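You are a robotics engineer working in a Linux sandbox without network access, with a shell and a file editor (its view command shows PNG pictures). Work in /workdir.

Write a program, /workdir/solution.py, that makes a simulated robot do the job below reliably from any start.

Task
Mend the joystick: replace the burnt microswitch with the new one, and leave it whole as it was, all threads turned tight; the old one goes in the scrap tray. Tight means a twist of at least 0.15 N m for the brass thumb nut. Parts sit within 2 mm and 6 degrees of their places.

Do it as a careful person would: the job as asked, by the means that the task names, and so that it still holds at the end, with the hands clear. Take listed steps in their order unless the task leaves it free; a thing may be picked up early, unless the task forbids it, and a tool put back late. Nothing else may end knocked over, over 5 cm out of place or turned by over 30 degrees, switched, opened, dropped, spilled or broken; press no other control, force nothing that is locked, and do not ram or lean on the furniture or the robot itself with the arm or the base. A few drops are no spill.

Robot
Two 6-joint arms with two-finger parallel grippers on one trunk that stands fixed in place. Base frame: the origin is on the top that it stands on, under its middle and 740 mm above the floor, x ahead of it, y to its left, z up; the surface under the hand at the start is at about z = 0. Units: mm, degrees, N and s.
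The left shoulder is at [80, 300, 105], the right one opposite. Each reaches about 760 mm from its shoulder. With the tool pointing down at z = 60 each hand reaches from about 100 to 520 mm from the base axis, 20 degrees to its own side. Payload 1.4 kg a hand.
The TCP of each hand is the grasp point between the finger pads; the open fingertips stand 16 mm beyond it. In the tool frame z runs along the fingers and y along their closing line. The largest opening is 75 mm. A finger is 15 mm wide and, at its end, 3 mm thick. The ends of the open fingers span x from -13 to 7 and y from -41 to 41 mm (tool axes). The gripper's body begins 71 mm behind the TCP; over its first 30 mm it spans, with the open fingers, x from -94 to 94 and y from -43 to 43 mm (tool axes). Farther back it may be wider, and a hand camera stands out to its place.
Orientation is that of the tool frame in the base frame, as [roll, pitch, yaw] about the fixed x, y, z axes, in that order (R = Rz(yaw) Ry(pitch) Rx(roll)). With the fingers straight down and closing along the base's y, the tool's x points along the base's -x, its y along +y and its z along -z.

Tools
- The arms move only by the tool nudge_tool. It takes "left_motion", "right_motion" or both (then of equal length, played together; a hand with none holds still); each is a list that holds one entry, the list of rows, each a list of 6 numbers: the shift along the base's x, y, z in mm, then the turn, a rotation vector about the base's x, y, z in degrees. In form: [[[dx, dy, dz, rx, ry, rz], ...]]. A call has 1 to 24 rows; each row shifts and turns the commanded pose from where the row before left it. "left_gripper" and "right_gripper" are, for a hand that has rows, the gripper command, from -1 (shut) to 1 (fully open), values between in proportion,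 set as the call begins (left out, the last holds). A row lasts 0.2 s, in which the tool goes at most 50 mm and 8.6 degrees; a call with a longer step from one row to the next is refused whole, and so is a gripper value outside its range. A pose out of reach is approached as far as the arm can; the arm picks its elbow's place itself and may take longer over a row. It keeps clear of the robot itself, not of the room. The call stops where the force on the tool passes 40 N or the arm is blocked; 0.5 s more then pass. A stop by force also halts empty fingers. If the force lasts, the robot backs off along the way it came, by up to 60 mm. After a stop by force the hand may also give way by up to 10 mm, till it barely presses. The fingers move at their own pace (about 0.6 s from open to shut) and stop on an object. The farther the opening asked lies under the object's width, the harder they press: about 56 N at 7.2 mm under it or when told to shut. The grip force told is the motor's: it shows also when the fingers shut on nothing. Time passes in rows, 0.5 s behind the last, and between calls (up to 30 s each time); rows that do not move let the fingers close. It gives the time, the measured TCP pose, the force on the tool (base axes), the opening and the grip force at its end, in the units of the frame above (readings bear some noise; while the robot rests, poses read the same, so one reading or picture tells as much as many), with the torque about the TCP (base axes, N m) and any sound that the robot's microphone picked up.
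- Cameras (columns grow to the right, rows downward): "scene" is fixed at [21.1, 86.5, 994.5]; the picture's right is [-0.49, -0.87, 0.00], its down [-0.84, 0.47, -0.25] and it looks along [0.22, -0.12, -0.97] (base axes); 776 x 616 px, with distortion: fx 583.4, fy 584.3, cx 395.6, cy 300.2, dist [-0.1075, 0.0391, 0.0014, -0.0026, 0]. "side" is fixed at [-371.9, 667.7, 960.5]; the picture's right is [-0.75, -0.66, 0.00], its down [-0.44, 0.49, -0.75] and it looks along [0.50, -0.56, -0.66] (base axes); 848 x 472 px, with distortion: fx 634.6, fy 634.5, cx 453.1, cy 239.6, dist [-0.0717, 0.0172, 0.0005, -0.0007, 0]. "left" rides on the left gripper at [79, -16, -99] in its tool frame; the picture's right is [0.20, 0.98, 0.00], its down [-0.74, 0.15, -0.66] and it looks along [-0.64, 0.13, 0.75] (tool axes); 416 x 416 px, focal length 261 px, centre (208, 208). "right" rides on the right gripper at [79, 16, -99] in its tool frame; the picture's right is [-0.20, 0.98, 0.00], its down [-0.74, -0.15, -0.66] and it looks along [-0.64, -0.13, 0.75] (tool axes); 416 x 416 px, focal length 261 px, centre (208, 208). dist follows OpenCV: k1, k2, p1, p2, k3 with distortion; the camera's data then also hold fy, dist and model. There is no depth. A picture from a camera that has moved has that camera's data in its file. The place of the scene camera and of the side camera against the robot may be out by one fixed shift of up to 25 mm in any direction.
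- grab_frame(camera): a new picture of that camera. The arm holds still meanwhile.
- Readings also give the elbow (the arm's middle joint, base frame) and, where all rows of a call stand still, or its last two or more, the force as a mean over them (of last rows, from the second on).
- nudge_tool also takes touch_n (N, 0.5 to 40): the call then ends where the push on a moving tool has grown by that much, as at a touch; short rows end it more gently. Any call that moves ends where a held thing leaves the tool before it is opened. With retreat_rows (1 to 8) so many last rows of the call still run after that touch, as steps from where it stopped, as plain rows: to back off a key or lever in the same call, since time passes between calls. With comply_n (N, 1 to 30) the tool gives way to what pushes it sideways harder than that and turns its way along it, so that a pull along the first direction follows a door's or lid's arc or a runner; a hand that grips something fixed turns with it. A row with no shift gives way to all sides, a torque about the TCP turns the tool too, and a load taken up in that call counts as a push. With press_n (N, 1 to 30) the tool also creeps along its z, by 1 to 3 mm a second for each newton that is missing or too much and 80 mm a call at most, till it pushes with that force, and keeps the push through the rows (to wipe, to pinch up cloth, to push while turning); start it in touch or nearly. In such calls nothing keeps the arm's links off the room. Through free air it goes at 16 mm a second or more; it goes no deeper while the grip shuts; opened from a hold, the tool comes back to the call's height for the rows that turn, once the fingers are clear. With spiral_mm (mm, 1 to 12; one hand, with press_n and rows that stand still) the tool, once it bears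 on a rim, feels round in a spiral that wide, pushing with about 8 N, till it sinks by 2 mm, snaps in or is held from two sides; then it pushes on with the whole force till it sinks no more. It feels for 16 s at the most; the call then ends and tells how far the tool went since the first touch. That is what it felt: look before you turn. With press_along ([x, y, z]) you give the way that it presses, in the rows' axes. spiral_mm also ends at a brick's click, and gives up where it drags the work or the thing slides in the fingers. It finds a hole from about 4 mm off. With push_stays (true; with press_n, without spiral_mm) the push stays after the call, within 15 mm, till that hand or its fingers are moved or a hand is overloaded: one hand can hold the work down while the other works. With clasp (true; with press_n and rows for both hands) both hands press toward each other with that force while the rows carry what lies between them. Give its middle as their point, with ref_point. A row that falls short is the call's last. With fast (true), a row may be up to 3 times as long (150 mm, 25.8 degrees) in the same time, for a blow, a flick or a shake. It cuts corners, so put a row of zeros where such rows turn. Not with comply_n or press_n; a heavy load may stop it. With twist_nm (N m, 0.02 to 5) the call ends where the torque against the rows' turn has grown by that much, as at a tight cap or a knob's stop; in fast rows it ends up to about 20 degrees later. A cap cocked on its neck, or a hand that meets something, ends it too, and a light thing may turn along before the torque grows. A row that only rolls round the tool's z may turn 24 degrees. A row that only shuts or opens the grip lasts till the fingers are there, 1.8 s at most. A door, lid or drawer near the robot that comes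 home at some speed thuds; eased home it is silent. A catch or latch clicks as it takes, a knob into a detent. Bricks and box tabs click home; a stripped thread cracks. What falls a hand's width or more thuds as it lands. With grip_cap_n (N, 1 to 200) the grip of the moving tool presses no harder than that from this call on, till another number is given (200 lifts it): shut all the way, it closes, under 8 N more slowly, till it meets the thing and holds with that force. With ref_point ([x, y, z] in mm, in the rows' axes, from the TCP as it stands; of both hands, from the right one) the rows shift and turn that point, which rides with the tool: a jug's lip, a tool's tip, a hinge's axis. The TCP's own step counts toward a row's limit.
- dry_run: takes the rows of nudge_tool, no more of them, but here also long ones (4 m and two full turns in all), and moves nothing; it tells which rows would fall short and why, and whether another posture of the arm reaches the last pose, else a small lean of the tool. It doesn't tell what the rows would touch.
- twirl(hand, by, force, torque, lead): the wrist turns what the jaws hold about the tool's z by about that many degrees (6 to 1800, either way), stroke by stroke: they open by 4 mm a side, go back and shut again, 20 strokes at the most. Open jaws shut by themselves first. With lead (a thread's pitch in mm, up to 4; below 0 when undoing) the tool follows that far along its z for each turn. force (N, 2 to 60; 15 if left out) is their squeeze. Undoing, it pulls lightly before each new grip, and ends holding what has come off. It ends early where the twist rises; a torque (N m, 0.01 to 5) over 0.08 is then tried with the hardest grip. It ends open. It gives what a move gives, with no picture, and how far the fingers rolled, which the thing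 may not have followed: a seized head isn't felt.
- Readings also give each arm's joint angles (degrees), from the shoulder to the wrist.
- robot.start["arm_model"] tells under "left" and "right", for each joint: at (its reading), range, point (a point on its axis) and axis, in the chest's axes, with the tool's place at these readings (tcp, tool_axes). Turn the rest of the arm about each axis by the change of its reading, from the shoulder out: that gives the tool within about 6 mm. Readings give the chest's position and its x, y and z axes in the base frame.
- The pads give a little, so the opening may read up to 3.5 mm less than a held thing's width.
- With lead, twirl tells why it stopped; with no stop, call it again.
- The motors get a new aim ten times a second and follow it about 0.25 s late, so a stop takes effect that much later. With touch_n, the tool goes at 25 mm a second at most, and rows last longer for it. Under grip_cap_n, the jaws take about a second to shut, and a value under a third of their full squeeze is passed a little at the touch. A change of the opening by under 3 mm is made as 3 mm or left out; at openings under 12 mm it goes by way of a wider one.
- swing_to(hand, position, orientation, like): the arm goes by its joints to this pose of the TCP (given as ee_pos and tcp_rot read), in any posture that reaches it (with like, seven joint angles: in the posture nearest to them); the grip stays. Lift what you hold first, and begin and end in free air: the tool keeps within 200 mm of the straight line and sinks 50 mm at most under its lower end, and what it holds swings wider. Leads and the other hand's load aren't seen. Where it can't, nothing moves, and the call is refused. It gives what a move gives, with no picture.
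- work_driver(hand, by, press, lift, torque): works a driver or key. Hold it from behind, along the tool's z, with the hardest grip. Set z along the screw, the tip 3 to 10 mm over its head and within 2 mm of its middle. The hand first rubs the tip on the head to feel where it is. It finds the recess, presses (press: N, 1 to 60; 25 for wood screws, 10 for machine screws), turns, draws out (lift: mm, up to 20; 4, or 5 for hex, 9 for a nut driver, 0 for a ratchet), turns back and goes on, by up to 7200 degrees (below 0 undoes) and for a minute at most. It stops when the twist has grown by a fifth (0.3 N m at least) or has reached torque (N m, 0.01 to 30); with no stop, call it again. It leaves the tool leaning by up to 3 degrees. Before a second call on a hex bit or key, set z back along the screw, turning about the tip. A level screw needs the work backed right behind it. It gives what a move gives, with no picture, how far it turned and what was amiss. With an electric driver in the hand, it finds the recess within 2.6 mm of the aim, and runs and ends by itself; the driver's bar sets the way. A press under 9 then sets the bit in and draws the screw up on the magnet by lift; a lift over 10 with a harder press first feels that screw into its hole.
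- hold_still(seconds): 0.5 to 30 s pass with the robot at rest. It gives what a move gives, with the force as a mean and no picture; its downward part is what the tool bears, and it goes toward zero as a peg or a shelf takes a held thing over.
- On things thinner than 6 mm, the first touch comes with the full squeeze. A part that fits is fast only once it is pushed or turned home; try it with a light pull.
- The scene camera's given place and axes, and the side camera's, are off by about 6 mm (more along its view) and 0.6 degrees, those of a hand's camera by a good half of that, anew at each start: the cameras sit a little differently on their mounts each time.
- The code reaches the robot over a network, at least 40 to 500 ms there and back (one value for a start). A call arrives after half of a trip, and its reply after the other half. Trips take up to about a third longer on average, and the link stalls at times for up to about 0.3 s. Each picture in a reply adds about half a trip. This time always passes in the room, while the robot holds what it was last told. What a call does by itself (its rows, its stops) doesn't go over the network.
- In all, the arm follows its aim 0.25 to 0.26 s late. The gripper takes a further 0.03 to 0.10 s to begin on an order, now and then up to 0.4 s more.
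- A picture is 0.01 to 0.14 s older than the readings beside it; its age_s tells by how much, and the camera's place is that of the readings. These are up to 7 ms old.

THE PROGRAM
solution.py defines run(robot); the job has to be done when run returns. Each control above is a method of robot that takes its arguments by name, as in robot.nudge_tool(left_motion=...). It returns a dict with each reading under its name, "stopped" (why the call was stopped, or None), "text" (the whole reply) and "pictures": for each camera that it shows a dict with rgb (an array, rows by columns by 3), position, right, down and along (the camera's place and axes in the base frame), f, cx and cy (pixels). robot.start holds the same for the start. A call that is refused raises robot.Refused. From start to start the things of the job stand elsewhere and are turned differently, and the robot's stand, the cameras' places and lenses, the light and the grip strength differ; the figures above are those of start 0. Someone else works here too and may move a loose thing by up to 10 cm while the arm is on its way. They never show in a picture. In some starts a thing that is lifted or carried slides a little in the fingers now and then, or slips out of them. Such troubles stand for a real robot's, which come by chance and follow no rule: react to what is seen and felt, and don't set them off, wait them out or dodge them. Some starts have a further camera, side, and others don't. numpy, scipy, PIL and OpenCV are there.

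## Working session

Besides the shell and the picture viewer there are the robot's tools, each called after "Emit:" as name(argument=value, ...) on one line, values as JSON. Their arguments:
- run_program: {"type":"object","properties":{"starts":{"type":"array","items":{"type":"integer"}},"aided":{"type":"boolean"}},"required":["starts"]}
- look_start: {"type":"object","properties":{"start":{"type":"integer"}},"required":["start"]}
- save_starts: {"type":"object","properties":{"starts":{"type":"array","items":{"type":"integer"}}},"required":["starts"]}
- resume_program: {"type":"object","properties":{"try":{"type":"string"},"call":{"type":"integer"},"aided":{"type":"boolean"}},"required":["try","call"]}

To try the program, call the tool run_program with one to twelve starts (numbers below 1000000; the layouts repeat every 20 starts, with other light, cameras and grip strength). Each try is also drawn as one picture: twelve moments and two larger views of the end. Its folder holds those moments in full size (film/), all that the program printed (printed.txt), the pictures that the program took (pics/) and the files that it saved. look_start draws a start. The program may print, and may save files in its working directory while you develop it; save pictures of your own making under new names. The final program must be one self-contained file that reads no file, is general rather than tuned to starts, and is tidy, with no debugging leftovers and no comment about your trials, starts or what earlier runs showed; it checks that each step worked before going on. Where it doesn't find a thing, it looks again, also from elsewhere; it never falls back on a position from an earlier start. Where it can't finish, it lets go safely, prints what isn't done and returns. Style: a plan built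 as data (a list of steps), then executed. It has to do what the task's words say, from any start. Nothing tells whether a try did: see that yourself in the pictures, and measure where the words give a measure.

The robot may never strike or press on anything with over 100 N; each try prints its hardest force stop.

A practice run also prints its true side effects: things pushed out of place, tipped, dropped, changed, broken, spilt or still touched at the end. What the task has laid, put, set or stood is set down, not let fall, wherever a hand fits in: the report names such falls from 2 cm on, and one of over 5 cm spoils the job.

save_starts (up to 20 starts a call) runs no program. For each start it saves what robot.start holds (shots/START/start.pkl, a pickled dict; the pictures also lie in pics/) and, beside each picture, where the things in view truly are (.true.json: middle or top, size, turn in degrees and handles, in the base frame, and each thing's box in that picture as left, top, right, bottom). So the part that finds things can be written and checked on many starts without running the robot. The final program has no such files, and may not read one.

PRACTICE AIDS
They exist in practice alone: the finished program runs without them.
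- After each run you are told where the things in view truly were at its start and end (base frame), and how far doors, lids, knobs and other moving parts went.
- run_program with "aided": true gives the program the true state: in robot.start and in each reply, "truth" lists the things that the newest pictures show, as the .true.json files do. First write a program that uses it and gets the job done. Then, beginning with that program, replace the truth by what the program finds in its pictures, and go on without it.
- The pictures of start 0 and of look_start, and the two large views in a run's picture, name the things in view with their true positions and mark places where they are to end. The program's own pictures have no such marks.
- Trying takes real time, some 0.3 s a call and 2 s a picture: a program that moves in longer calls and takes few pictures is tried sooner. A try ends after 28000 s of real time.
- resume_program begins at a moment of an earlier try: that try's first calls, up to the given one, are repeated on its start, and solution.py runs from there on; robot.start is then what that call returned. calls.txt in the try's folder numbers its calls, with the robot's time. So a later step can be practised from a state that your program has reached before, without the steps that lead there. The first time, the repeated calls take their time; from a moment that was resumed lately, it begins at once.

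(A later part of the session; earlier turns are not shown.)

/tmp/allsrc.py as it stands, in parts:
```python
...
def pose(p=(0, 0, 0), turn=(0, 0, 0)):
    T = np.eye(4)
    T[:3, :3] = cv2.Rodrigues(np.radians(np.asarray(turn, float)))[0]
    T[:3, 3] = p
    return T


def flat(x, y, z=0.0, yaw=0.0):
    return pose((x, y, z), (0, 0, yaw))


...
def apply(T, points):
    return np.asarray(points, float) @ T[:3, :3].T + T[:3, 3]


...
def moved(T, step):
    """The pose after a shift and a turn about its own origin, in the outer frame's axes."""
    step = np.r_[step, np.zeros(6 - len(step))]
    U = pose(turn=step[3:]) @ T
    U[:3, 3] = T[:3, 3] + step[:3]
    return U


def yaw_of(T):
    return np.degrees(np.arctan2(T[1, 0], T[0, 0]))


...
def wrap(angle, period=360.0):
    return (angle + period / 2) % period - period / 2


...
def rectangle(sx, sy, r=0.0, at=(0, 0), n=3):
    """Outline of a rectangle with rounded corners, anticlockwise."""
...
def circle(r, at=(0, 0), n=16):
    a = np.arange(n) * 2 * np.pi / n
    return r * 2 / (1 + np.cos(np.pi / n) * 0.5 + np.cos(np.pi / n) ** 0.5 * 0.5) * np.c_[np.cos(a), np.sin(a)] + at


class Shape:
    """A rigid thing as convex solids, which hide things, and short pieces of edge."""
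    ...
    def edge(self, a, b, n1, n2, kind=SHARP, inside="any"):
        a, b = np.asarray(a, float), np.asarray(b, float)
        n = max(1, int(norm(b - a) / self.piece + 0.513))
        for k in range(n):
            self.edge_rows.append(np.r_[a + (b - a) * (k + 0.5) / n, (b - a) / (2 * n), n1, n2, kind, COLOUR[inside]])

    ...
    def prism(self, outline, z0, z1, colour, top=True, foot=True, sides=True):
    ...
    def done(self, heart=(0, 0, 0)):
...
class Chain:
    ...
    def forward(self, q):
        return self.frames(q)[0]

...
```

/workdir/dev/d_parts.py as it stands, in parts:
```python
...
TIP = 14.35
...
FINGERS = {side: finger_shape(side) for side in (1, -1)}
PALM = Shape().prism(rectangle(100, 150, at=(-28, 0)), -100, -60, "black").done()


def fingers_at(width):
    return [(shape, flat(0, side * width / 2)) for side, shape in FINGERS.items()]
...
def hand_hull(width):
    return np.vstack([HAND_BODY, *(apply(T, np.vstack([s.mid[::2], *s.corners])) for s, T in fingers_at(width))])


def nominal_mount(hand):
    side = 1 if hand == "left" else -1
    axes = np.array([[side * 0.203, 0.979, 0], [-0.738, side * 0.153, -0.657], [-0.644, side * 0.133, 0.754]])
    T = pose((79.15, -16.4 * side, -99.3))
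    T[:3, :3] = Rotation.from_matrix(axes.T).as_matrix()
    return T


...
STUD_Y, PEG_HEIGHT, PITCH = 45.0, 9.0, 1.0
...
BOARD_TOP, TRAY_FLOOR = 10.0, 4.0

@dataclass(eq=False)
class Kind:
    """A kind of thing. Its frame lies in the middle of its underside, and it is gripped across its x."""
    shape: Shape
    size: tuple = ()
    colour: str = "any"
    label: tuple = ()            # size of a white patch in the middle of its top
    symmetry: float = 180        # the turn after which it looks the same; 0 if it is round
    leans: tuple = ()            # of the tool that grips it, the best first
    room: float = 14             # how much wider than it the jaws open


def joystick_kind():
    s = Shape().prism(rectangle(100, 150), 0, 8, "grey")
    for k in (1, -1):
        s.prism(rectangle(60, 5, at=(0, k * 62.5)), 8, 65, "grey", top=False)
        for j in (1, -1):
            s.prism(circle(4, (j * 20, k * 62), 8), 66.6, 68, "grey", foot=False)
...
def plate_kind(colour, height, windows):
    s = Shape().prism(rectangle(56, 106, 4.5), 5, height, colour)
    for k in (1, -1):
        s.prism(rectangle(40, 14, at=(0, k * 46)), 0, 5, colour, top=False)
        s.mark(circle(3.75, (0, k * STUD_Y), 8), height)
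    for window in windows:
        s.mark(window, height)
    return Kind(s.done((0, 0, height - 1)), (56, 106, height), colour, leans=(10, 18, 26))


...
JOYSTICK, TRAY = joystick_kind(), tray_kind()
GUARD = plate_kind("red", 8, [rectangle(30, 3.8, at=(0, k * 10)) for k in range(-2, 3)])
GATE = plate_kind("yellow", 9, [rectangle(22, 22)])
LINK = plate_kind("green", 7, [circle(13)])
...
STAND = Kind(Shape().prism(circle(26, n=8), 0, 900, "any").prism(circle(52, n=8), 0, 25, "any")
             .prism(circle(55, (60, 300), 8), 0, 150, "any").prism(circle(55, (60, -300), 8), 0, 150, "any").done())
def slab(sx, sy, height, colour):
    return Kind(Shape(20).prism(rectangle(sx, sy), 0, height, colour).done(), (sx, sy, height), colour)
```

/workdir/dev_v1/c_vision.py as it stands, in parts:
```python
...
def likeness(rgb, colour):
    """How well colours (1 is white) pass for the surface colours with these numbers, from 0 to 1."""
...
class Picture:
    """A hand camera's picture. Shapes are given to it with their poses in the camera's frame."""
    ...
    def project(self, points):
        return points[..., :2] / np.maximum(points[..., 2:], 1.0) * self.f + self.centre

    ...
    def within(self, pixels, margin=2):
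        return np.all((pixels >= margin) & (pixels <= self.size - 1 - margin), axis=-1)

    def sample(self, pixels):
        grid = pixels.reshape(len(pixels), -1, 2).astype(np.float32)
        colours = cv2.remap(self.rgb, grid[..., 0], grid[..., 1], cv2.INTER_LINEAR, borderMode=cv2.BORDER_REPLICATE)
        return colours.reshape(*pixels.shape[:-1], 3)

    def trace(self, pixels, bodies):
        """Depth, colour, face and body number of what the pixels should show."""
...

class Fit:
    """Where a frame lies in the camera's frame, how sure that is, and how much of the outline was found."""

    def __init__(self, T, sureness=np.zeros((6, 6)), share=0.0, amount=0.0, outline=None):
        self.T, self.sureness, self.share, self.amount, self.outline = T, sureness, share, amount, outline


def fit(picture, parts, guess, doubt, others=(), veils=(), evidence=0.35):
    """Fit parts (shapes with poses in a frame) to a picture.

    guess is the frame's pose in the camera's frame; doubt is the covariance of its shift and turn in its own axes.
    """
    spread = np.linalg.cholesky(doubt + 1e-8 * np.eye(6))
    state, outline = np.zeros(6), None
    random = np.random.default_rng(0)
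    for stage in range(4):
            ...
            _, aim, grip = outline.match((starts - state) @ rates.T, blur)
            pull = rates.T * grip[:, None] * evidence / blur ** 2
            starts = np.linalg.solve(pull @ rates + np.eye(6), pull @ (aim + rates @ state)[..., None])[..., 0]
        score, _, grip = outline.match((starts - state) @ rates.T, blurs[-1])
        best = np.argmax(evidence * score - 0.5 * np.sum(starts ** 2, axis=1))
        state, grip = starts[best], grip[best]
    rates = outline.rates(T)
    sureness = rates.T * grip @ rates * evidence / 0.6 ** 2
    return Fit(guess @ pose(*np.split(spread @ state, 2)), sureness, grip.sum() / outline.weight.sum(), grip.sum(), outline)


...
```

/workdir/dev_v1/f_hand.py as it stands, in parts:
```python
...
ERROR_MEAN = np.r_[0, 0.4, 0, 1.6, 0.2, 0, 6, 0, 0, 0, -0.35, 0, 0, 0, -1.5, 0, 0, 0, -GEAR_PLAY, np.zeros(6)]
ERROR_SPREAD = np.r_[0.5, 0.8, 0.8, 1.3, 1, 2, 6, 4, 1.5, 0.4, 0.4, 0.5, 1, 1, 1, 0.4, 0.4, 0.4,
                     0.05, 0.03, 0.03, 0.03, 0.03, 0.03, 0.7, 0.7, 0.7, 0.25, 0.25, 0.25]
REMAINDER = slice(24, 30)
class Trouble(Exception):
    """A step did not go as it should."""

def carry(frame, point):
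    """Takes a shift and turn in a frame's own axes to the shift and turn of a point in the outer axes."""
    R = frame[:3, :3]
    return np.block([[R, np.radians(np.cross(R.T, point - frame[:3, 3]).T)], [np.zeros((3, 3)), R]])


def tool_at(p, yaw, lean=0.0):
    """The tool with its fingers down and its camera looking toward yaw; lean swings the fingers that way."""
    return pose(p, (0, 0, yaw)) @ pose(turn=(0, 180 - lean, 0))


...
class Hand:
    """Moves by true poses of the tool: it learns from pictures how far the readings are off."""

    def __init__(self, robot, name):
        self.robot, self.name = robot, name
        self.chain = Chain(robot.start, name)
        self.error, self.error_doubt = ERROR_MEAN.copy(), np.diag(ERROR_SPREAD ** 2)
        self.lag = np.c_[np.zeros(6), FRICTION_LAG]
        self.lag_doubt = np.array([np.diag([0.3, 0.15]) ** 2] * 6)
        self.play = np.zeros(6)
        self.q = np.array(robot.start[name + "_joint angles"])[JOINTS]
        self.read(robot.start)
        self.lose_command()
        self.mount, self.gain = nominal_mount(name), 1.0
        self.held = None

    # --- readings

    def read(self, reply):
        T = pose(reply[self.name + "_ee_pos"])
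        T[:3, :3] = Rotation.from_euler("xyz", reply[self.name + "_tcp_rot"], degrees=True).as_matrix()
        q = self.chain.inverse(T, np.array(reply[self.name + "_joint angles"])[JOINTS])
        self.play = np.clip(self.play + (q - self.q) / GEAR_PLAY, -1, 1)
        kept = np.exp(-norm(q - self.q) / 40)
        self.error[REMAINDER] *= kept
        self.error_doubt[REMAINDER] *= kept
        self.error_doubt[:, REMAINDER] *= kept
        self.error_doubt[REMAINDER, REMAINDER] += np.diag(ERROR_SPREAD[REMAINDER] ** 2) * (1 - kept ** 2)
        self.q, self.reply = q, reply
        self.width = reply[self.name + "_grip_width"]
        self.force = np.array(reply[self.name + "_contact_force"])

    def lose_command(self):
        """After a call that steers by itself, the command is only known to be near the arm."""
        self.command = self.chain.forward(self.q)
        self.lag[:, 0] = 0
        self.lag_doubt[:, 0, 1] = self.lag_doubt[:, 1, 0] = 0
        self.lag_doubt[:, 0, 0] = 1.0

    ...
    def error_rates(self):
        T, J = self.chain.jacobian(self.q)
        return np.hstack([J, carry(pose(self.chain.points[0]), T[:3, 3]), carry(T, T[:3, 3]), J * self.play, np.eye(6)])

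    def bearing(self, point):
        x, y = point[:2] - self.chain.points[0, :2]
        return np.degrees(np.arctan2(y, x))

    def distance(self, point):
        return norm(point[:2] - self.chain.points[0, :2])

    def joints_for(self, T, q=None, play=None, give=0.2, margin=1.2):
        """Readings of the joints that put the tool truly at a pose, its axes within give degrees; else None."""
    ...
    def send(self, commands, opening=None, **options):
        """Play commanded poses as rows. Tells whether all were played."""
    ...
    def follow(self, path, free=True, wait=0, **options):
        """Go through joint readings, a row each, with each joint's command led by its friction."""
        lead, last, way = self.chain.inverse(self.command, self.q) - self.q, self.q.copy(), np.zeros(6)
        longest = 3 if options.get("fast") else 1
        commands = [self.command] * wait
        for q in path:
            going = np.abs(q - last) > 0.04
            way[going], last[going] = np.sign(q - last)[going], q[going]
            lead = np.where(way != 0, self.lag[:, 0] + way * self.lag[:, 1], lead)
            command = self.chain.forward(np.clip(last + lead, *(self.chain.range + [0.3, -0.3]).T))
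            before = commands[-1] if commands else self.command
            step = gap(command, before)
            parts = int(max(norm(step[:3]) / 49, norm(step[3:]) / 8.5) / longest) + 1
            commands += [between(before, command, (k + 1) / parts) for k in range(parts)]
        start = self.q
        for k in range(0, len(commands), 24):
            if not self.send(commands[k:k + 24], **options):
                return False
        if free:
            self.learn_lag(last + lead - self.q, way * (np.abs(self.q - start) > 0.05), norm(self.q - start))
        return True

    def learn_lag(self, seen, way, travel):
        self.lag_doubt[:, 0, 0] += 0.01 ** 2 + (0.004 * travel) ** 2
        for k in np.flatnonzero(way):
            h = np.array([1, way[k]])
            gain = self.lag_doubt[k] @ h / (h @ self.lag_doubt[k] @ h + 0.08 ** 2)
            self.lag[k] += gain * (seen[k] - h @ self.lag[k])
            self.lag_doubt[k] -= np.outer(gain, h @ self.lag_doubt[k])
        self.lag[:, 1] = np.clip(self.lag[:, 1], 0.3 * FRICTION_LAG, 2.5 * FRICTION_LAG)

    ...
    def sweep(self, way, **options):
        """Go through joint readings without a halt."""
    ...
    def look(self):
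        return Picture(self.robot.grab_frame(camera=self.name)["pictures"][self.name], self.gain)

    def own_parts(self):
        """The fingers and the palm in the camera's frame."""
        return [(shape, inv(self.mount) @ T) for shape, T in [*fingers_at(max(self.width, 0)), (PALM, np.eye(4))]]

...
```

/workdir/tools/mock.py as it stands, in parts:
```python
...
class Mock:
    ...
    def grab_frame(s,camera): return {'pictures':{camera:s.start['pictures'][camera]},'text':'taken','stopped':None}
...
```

View /workdir/out/m.png

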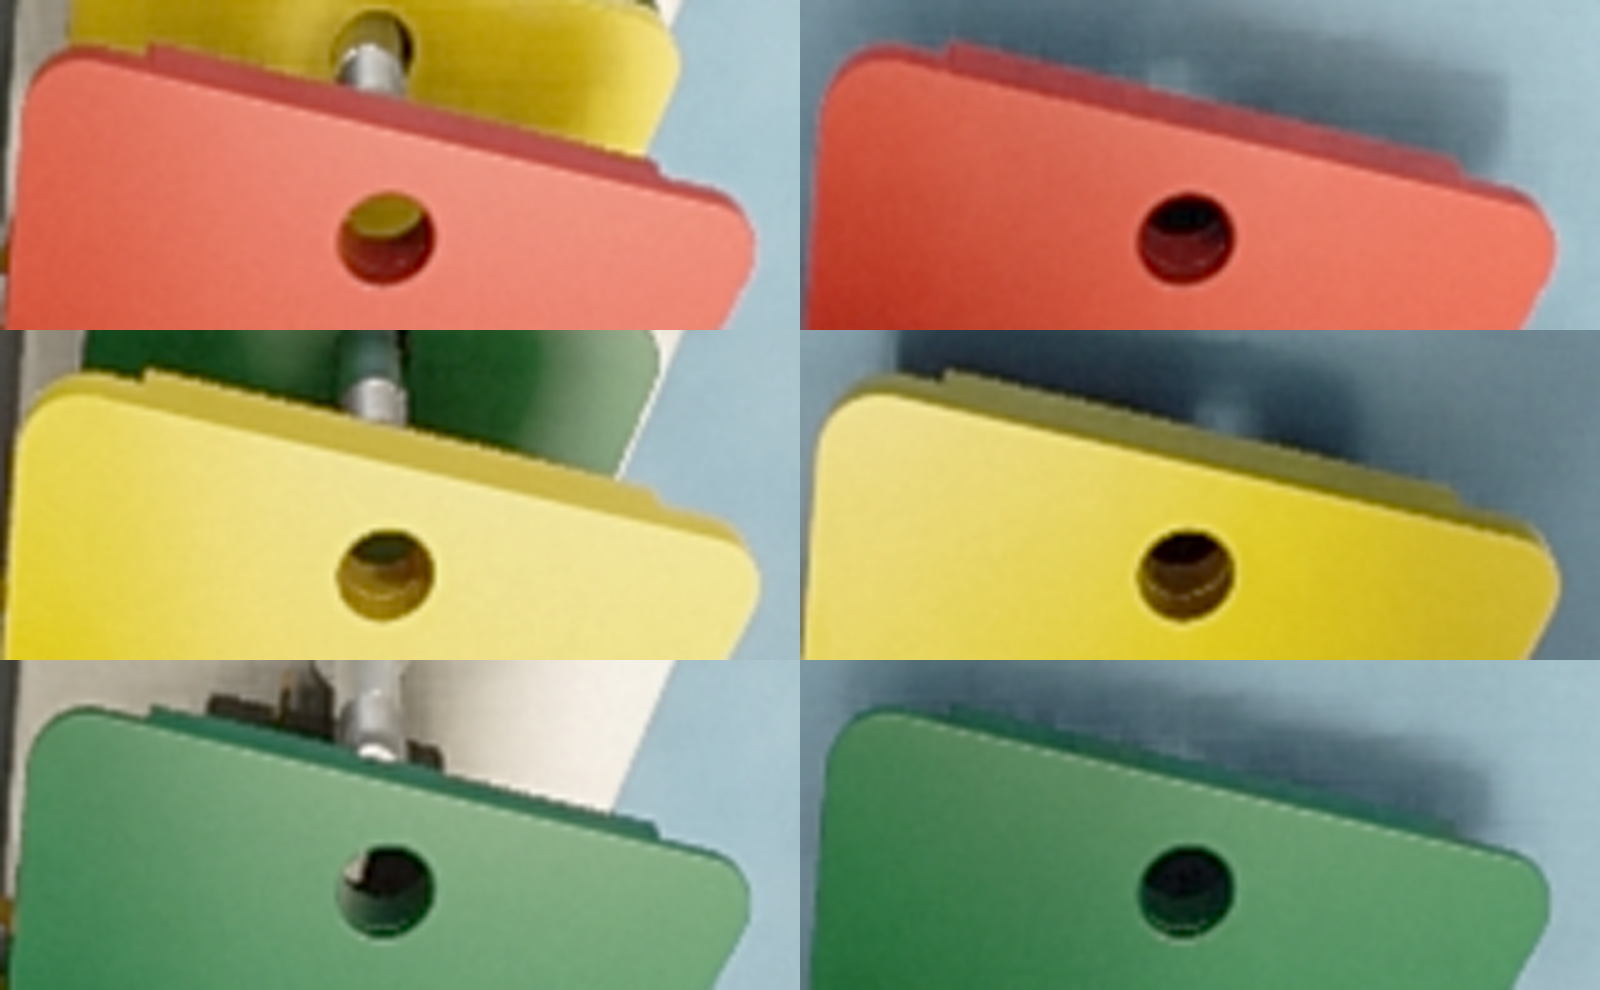

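```bash
cd /workdir && python3 - <<'E'
s=open('dev/d_parts.py').read()
s=s.replace("at=(0, k * 46))","at=(0, k * STUD_Y))").replace("circle(3.75, (0, k * STUD_Y), 8)","circle(3.7, (0, k * STUD_Y), 12)").replace("rectangle(30, 3.8,","rectangle(30, 4,").replace("rectangle(22, 22)","rectangle(24, 24)")
s=s.replace('''PALM = Shape().prism(rectangle(100, 150, at=(-28, 0)), -100, -60, "black").done()
''','''PALM = Shape().prism(rectangle(100, 150, at=(-28, 0)), -100, -60, "black").done()
WHOLE_HAND = (Shape().prism(rectangle(195, 150, at=(3, 0)), -260, -60, "any")
              .prism(rectangle(80, 130, at=(-32, 0)), -60, TIP, "any").done())
''')
open('dev/d_parts.py','w').write(s)

s=open('dev/c_vision.py').read()
s=s[:s.index('class Fit:')]+'''@dataclass
class Fit:
    """Where a frame lies in the camera's frame, and how much of the outline was found there."""
    T: np.ndarray
    share: float = 0.0
    amount: float = 0.0
    step: np.ndarray = None        # from the guess, in its own axes
    sureness: np.ndarray = None    # inverse covariance of what the picture tells about that step
    told: np.ndarray = None        # the sureness times the step that the picture alone tells
    outline: Outline = None

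    @property
    def good(self):
        return self.share > 0.42 and self.amount > 4


'''+s[s.index('def fit('):]
s=s.replace('''    return Fit(guess @ pose(*np.split(spread @ state, 2)), sureness, grip.sum() / outline.weight.sum(), grip.sum(), outline)
''','''    step = spread @ state
    told = np.linalg.solve(spread.T, state) + sureness @ step
    return Fit(guess @ pose(*np.split(step, 2)), grip.sum() / outline.weight.sum(), grip.sum(), step, sureness, told, outline)
''')
s=s.rstrip()+'''


def paint(picture, bodies, others):
    """How well the pixels that the bodies should cover have their colours: for each colour (share, pixels)."""
    corners = picture.project(np.vstack([apply(T, np.vstack(shape.corners)) for shape, T in bodies]))
    low, high = (np.clip(end, 0, picture.size - 1) for end in (corners.min(axis=0), corners.max(axis=0)))
    step = max(0.7, norm(high - low) / 120)
    pixels = np.stack(np.meshgrid(*(np.arange(a, b + 0.1, step) for a, b in zip(low, high))), axis=-1).reshape(-1, 2)
    _, colour, _, body = picture.trace(pixels, [*bodies, *others])
    like, own = likeness(picture.sample(pixels), colour), (body >= 0) & (body < len(bodies))
    return {name: (like[own & (colour == k)].mean(), np.sum(own & (colour == k)) * step ** 2)
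            for name, k in COLOUR.items() if name != "any" and np.any(own & (colour == k))}


def paint_share(painted):
    """One figure for all colours, in which small patches count as much as large ones."""
    shares, weights = np.array([(share, min(area / 20, 1)) for share, area in painted.values()] + [(0, 0.01)]).T
    return shares @ weights / weights.sum()


'''
open('dev/c_vision.py','w').write(s)

s=open('dev/f_hand.py').read()
s=s.replace('''def carry(frame, point):''','''class Belief:
    """How far the arms' errors and the things' poses may be off, as one covariance."""

    def __init__(self):
        self.doubt, self.members = np.zeros((0, 0)), []

    def enrol(self, member, spread):
        self.members.append(member)
        self.doubt = block_diag(self.doubt, np.diag(np.square(spread)))
        return np.arange(len(self.doubt) - len(spread), len(self.doubt))

    def loosen(self, span, spread, kept=1.0):
        self.doubt[span] *= kept
        self.doubt[:, span] *= kept
        self.doubt[span, span] += np.square(spread)


def carry(frame, point):''')
s=s.replace('''    def __init__(self, robot, name):
        self.robot, self.name = robot, name
        self.chain = Chain(robot.start, name)
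        self.error, self.error_doubt = ERROR_MEAN.copy(), np.diag(ERROR_SPREAD ** 2)
''','''    def __init__(self, robot, name, belief):
        self.robot, self.name, self.belief = robot, name, belief
        self.side = 1 if name == "left" else -1
        self.chain = Chain(robot.start, name)
        self.error, self.span = ERROR_MEAN.copy(), belief.enrol(self, ERROR_SPREAD)
''')
s=s.replace('''        self.error_doubt[REMAINDER] *= kept
        self.error_doubt[:, REMAINDER] *= kept
        self.error_doubt[REMAINDER, REMAINDER] += np.diag(ERROR_SPREAD[REMAINDER] ** 2) * (1 - kept ** 2)
''','''        self.belief.loosen(self.span[REMAINDER], ERROR_SPREAD[REMAINDER] * np.sqrt(1 - kept ** 2), kept)
''')
s=s.replace('''        self.force = np.array(reply[self.name + "_contact_force"])
''','''        self.force = np.array(reply[self.name + "_contact_force"])
        self.squeeze = reply[self.name + "_gripper_force"]

    def adjust(self, step):
        self.error += step
''')
s=s.replace('''            self.lose_command()
        return not cut_short
''','''            self.lose_command()
        if self.held and (self.squeeze < 2.5 or self.width < self.held.kind.size[0] - 6):
            part = self.held
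            part.hand_to(None)
            part.lost = True
            raise Trouble(f"the {part.name} slipped out of the fingers")
        return not cut_short
''')
s=s.replace('''            self.learn_lag(last + lead - self.q, way * (np.abs(self.q - start) > 0.05), norm(self.q - start))
''','''            self.learn_lag(last + lead - self.q, way, norm(self.q - start))
''')
s=s.replace('''        self.lag_doubt[:, 0, 0] += 0.01 ** 2 + (0.004 * travel) ** 2
''','''        self.lag_doubt += np.diag([0.02 ** 2 + (0.004 * travel) ** 2, 0.025 ** 2 + (0.001 * travel) ** 2])
''')
s=s.replace('''        return Picture(self.robot.grab_frame(camera=self.name)["pictures"][self.name], self.gain)
''','''        """A picture taken with the arm at rest."""
        for _ in range(3):
            picture = Picture(self.robot.grab_frame(camera=self.name)["pictures"][self.name], self.gain)
            expected = self.chain.forward(self.q) @ nominal_mount(self.name)
            if norm(gap(picture.read_pose, expected)[:3]) < 2.0:
                break
            self.send([self.command])
        return picture

    def camera(self):
        return self.true_pose() @ self.mount
''')
s=s.rstrip()+'\n\n\n'
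open('dev/f_hand.py','w').write(s)
E
cat > dev/g_bench.py <<'E'
# ---------------------------------------------------------------- what stands where

SIGHT_NOISE = np.diag([0.15] * 3 + [0.05] * 3) ** 2
CREEP = np.array([0.3, 0.3, 0, 0, 0, 0.1])      # what a loose thing may move between two looks
SHOVE = np.array([3.0, 3.0, 0, 0, 0, 2.0])      # and when it has been pushed or put down
STATIONS = (((230, 300, 200), -90), ((230, 130, 200), -90), ((150, 170, 200), -15), ((330, 130, 190), -110),
            ((170, 190, 200), 50), ((130, 120, 200), -110))   # of the left tool, to look round; the first is its rest


class Thing:
    """A rigid thing. Its place is given in the frame of what bears it: a hand, another thing or the room."""

    def __init__(self, belief, name, kind, place=None, bearer=None):
        self.belief, self.name, self.kind, self.shape = belief, name, kind, kind.shape
        self.place, self.bearer, self.lost = place, bearer, place is None
        self.seat = place if bearer else None
        self.span = belief.enrol(self, np.zeros(6))

    def true_pose(self):
        return self.place if self.bearer is None else self.bearer.true_pose() @ self.place

    def heart(self):
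        return self.true_pose() @ pose(self.shape.heart)

    def base(self):
        """The thing that it is part of, else itself."""
        return self.bearer if isinstance(self.bearer, Thing) else self

    def placed(self):
        return self.base().place is not None

    def hand_to(self, bearer, T=None, doubt=np.zeros(6)):
        T = self.true_pose() if T is None else T
        if isinstance(self.bearer, Hand):
            self.bearer.held = None
        if isinstance(bearer, Hand):
            bearer.held = self
        self.bearer, self.place = bearer, T if bearer is None else inv(bearer.true_pose()) @ T
        self.lost = False
        self.belief.loosen(self.span, self.telling(doubt), kept=0.0)

    def telling(self, doubt):
        """A doubt without the turn of a round thing, which nothing shows."""
        return np.array(doubt, float) * [1, 1, 1, 1, 1, self.kind.symmetry > 0]

    def adjust(self, step):
        if step.any():
            self.place = self.place @ pose(self.shape.heart) @ pose(step[:3], step[3:]) @ pose(-self.shape.heart)


class Bench:
    """The two hands and the things round them: sees them and keeps clear of them."""

    def __init__(self, robot):
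        self.belief = Belief()
        self.hands = [Hand(robot, name, self.belief) for name in HANDS]
        self.things = []
        self.add("robot's stand", STAND, np.eye(4))

    def add(self, *arguments):
        self.things.append(Thing(self.belief, *arguments))
        return self.things[-1]

    def other(self, hand):
        return self.hands[hand is self.hands[0]]

    def group(self, thing):
        return [thing] + [t for t in self.things if t.bearer is thing]

    # --- seeing

    def scenery(self, hand, left_out=()):
        """The other things as this hand's camera sees them: those that stand, and those that go with the hand."""
        to_camera = inv(hand.camera())
        rest = [t for t in self.things if t not in left_out and t.placed() and not t.base().lost]
        standing = [(t.shape, to_camera @ t.true_pose()) for t in rest if t.bearer is not hand]
        carried = [(t.shape, to_camera @ t.true_pose()) for t in rest if t.bearer is hand]
        return standing + [(WHOLE_HAND, to_camera @ self.other(hand).true_pose())], hand.own_parts() + carried

    def match(self, hand, picture, group, doubt):
        """Fit things that move as one with the first of them; the doubt is in its axes, about its heart."""
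        frame = group[0].heart()
        parts = [(t.shape, inv(frame) @ t.true_pose()) for t in group]
        doubt = np.diag(np.square(group[0].telling(doubt))) if np.ndim(doubt) == 1 else doubt
        return fit(picture, parts, inv(hand.camera()) @ frame, doubt, *self.scenery(hand, group))

    def colours(self, hand, picture, thing, T=None):
        """How well the picture shows a thing's colours at a pose."""
        T = thing.true_pose() if T is None else T
        return paint(picture, [(thing.shape, inv(hand.camera()) @ T)], sum(self.scenery(hand, [thing]), []))

    def rates(self, hand, thing):
        """How a standing thing would seem to move for each error that the belief holds."""
        rates = np.zeros((6, len(self.belief.doubt)))
        rates[:, hand.span] = -np.linalg.solve(carry(thing.heart(), hand.true_pose()[:3, 3]), hand.error_rates())
        rates[:, thing.span] = np.eye(6)
        return rates

    def sight(self, hand, thing, picture):
        """Fit a standing thing with all that it bears, and learn from it."""
        self.belief.loosen(thing.span, thing.telling(CREEP))
        rates = self.rates(hand, thing)
        doubt = 2 * rates @ self.belief.doubt @ rates.T + np.diag([1.0] * 3 + [0.3] * 3) ** 2
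        found = self.match(hand, picture, self.group(thing), doubt)
        if found.good:
            self.learn(hand, thing, found)
        return found.good

    def learn(self, hand, thing, found):
        """Share what a fit tells between the thing's pose and the arm's error; a surprise is put down to the thing."""
        rates = self.rates(hand, thing)
        for again in (True, False):
            spread = self.belief.doubt @ rates.T
            together = rates @ spread + SIGHT_NOISE
            blend = np.linalg.inv(np.eye(6) + found.sureness @ together)
            pull = blend @ found.told
            if not again or pull @ together @ pull < 20:
                break
            self.belief.loosen(thing.span, thing.telling(SHOVE))
        for member in self.belief.members:
            member.adjust(spread[member.span] @ pull)
        self.belief.doubt -= spread @ blend @ found.sureness @ spread.T
        self.belief.doubt = (self.belief.doubt + self.belief.doubt.T) / 2

    def watch(self, hand, thing):
        """Look at a standing thing, which has to be where it is believed to be."""
        for _ in range(2):
            picture = hand.look()
            if self.sight(hand, thing, picture):
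                return picture
            self.belief.loosen(thing.span, thing.telling(SHOVE))
        thing.lost = True
        raise Trouble(f"the {thing.name} is not where it was")

    def watch_held(self, hand, picture):
        """Correct the pose of the held part in the hand; it may have slid or swung between the pads."""
        part = hand.held
        axes = block_diag(*[part.place[:3, :3]] * 2)
        round_one = part.kind.symmetry == 0
        firm = (0.8, 0.3, 0.3, 0.3, 0.4, 0.3 * (not round_one))
        slid = (3.0, 0.4, 3.0, 0.5, 5.0, 0.5 * (not round_one))
        found, wider = (self.match(hand, picture, [part], axes.T @ np.diag(np.square(d)) @ axes) for d in (firm, slid))
        if wider.good and wider.share > found.share + 0.08:
            found = wider
        if found.good:
            part.adjust(found.step)
        return found.good

    # --- keeping clear

    def clearance(self, hand, T, opening, left_out=(), load=True):
        """How far the hand at this pose, with what it holds, stays from everything else."""
        points = hand_hull(opening)
        if load and hand.held:
            points = np.vstack([points, apply(hand.held.place, hand.held.shape.mid)])
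        points = apply(T, points)
        standing = [(t.shape, t.true_pose()) for t in self.things if t.placed() and t is not hand.held and t not in left_out]
        standing.append((WHOLE_HAND, self.station(self.other(hand))))
        return min(points[:, 2].min(), *(shape.distance(apply(inv(T), points)) for shape, T in standing))

    def station(self, hand, k=0):
        (x, y, z), yaw = STATIONS[k]
        return tool_at((x, hand.side * y, z), hand.side * yaw, 10)

    def route(self, hand, goal, opening, give):
        """The lowest way of a few that keeps clear, as joint readings."""
        start, end = hand.true_pose(), hand.joints_for(goal, give=give)
        if end is None:
            raise Trouble(f"the {hand.name} arm does not reach")
        goal = hand.true_pose(end)
        ends = [(T[:3, 3], self.clearance(hand, T, opening)) for T in (start, goal)]
        best = (-np.inf, None)
        for height in (0, 60, 90, 130, 175, 200, 230):
            raised = [hand.joints_for(moved(T, (0, 0, height - T[2, 3])), q, give=35)
                      for T, q in ((start, hand.q), (goal, end)) if T[2, 3] < height]
            if any(q is None for q in raised):
                continue
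            way, spare = [hand.q, *raised, end], np.inf
            for a, b in zip(way, way[1:]):
                for q in np.linspace(a, b, int(np.abs(b - a)[:4].max() / 2.5 + np.abs(b - a)[5] / 12) + 3)[1:]:
                    T = hand.true_pose(q)
                    need = min(14, *(room - 2 + 0.25 * norm(T[:3, 3] - p) for p, room in ends))
                    spare = min(spare, self.clearance(hand, T, opening) - need)
                    if spare < best[0]:
                        break
            if spare >= 0:
                return way[1:]
            best = max(best, (spare, way[1:]), key=lambda pair: pair[0])
        if best[0] < -8:
            raise Trouble(f"no clear way for the {hand.name} arm")
        return best[1]

    def travel(self, hand, goal, opening=None, give=4.0):
        """Take a hand to a pose, after the other one has gone to its rest."""
        self.rest(self.other(hand))
        self.go(hand, goal, opening, give)

    def rest(self, hand):
        if norm(gap(hand.true_pose(), self.station(hand))[:3]) > 30:
            self.go(hand, self.station(hand), None, 35)

    def go(self, hand, goal, opening, give):
        for _ in range(2):
            if hand.sweep(self.route(hand, goal, max(hand.width, opening or 0), give), opening=opening):
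                return
        raise Trouble(f"the {hand.name} arm was stopped on its way")


E
cat > dev/h_finder.py <<'E'
# ---------------------------------------------------------------- finding things

CELL = 2.0
GROUND = np.stack(np.meshgrid(np.arange(-60, 540, CELL), np.arange(-480, 480, CELL)), axis=-1)


def from_above(picture, camera, z, hiding):
    """The picture laid on a level plane: the colours of its cells, and which of them are in plain view."""
    points = apply(inv(camera), np.dstack([GROUND, np.full(GROUND.shape[:2], z)]))
    pixels = picture.project(points)
    coarse = np.stack(np.meshgrid(*(np.arange(2.0, n, 4) for n in picture.size)), axis=-1)
    depth = picture.trace(coarse.reshape(-1, 2), hiding)[0].reshape(coarse.shape[:2])
    cells = np.clip(pixels // 4, 0, np.array(depth.shape[::-1]) - 1).astype(int)
    seen = picture.within(pixels) & (points[..., 2] > 30) & (norm(points, axis=-1) < 650)
    return picture.sample(pixels), seen & (depth[cells[..., 1], cells[..., 0]] > points[..., 2] + 14)


def patch_places(colours, seen, kind, most=3):
    """Where the view from above has a patch of the size and colour of a kind's top: (x, y, yaw), the best first."""
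    like = {name: likeness(colours, np.full(seen.shape, COLOUR[name])) * seen for name in (kind.colour, "white")}
    reach = int(norm(kind.size[:2]) / 2 / CELL) + 8
    offsets = np.stack(np.meshgrid(*[np.arange(-reach, reach + 1) * CELL] * 2), axis=-1)

    def mean(name, window):
        total, count = (cv2.filter2D(np.float32(a), -1, np.float32(window), borderType=cv2.BORDER_CONSTANT)
                        for a in (like[name], seen))
        return total / np.maximum(count, 0.7 * window.sum())

    yaws = np.arange(0, 180, 12) if kind.symmetry else [0]
    scores = []
    for yaw in yaws:
        own = np.abs(offsets @ flat(0, 0, 0, yaw)[:2, :2])
        out = (own - np.array(kind.size[:2]) / 2).max(axis=-1) if kind.symmetry else norm(own, axis=-1) - kind.size[0] / 2
        label = (own - np.array(kind.label or (-9, -9)) / 2).max(axis=-1)
        score = mean(kind.colour, (out < -0.5) & (label > 1.5)) - 0.8 * mean(kind.colour, (out > 3) & (out < 11))
        scores.append(np.minimum(score, mean("white", label < -0.5)) if kind.label else score)
    best, places = np.max(scores, axis=0), []
    while len(places) < most and best.max() > 0.3:
        cell = np.unravel_index(best.argmax(), best.shape)
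        places.append((*GROUND[cell], yaws[np.argmax([score[cell] for score in scores])]))
        best[norm(GROUND - GROUND[cell], axis=-1) < 0.7 * min(kind.size[:2])] = 0
    return places


class Finder(Bench):
    """Looks for things whose places are not known."""

    def __init__(self, robot):
        super().__init__(robot)
        self.board = self.add("board", slab(1, 1, BOARD_TOP, "blue"))
        self.beyond = self.add("room beyond the board", slab(200, 500, 270, "any"))

    def on_board(self, points):
        """How far inside the board's rim these points lie."""
        inside = np.array(self.board.kind.size[:2]) / 2 - np.abs(apply(inv(self.board.place), points)[..., :2])
        return inside.min(axis=-1)

    def map_board(self, views):
        """The board is the large blue patch in some pictures. The hands stay on this side of its far edge."""
        blue = np.zeros(GROUND.shape[:2], np.uint8)
        for picture, camera, hiding in views:
            colours, seen = from_above(picture, camera, BOARD_TOP, hiding)
            blue |= seen & (likeness(colours, np.full(seen.shape, COLOUR["blue"])) > 0.5)
        count, labels, stats, _ = cv2.connectedComponentsWithStats(cv2.morphologyEx(blue, cv2.MORPH_OPEN, np.ones((7, 7))))
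        large = [k for k in range(1, count) if stats[k, cv2.CC_STAT_AREA] * CELL ** 2 > 8000]
        if not large:
            raise Trouble("the board is not in view")
        (x, y), (sx, sy), yaw = cv2.minAreaRect(GROUND[np.isin(labels, large)].astype(np.float32))
        if abs(wrap(yaw, 180)) > 45:
            sx, sy = sy, sx
        self.board.kind = slab(sx, sy, BOARD_TOP, "blue")
        self.board.shape = self.board.kind.shape
        self.board.hand_to(None, flat(x, y, 0, wrap(yaw, 90)))
        self.beyond.hand_to(None, self.board.place @ flat(sx / 2 + 118, 0))

    def levels(self, point):
        """The heights that a thing near this point may stand at."""
        inside = self.on_board(np.r_[point[:2], 0]) if self.board.placed() else 0.0
        return [z for z, possible in ((BOARD_TOP, inside > -25), (0.0, inside < 25)) if possible]

    def rate(self, hand, picture, thing, guess, doubt):
        """Fit a thing from a guessed pose: how well it then agrees with the picture, and the fit."""
        before, thing.place = thing.place, guess
        found = self.match(hand, picture, self.group(thing), doubt)
        thing.adjust(found.step if found.good else np.zeros(6))
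        lost, thing.lost = thing.lost, False
        agrees = found.good * found.share * paint_share(self.colours(hand, picture, self.uppermost(thing)))
        thing.place, thing.lost = before, lost
        return agrees, guess, found

    def uppermost(self, thing):
        """The highest of the large parts of a thing, which is what shows from above."""
        large = [t for t in self.group(thing) if t is thing or min(t.kind.size[:2]) > 40]
        return max(large, key=lambda t: t.kind.size[2] + (t is not thing) * (t.bearer is thing and t.place[2, 3]))

    def guesses(self, hand, thing, top, yaw, height):
        """The poses of a thing whose top, at this height over its foot, seems to lie at a point."""
        eye = hand.camera()[:3, 3]
        if thing.placed():
            yaw = yaw_of(thing.place) + wrap(yaw - yaw_of(thing.place), 180)
        for z in self.levels(top):
            p = eye + (top - eye) * (z + height - eye[2]) / (top[2] - eye[2])
            for turn in (0, 180)[:1 + (thing.kind.symmetry == 360)]:
                yield flat(p[0], p[1], z, yaw + turn)

    def spot(self, hand, picture, thing):
        """Find a thing anywhere in a picture."""
        upper = self.uppermost(thing)
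        height = upper.kind.size[2] + (upper.place[2, 3] if upper is not thing else 0)
        hiding = sum(self.scenery(hand, [*self.group(thing), self.board]), [])
        tries = []
        for x, y, yaw in patch_places(*from_above(picture, hand.camera(), BOARD_TOP + height, hiding), upper.kind):
            for guess in self.guesses(hand, thing, np.array([x, y, BOARD_TOP + height]), wrap(yaw, 180), height):
                tries.append(self.rate(hand, picture, thing, guess, (4, 4, 4, 1.2, 1.2, 6)))
        agrees, guess, found = max(tries, key=lambda t: t[0], default=(0, None, None))
        if agrees > 0.28:
            thing.hand_to(None, guess, (30, 30, 0.3, 0.1, 0.1, 20))
            self.learn(hand, thing, found)
        return not thing.lost

    def over(self, hand, point, yaw, height):
        """Take a hand to where its camera has a point in plain view, from about this height."""
        yaw = hand.bearing(point) + np.clip(wrap(yaw - hand.bearing(point)), -100, 100)
        for rise in range(height, 230, 25):
            T = tool_at(apply(flat(*point[:2], point[2] + rise, yaw), (25 - 0.4 * (rise - 40), 0, 0)), yaw, 10)
            q = hand.joints_for(T, give=25)
            if q is not None and self.clearance(hand, hand.true_pose(q), hand.width) > 14:
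                self.travel(hand, T, give=25)
                return True
        return False

    def find(self, thing):
        """Make sure of a thing's place: if it is lost, look where it was, and then from station to station."""
        if not thing.lost:
            return
        hands = self.hands
        if thing.placed():
            last = np.r_[thing.place[:2, 3], BOARD_TOP + thing.shape.heart[2]]
            hands = sorted(hands, key=lambda hand: hand.distance(last))
            for turn in (0, -70, 70):
                if self.over(hands[0], last, hands[0].bearing(last) + turn, 100) and self.spot(hands[0], hands[0].look(), thing):
                    return
        for k in range(len(STATIONS)):
            for hand in hands:
                self.travel(hand, self.station(hand, k), give=35)
                if self.spot(hand, hand.look(), thing):
                    return
        raise Trouble(f"the {thing.name} is nowhere to be seen")


E
```

```text
(no output)
```

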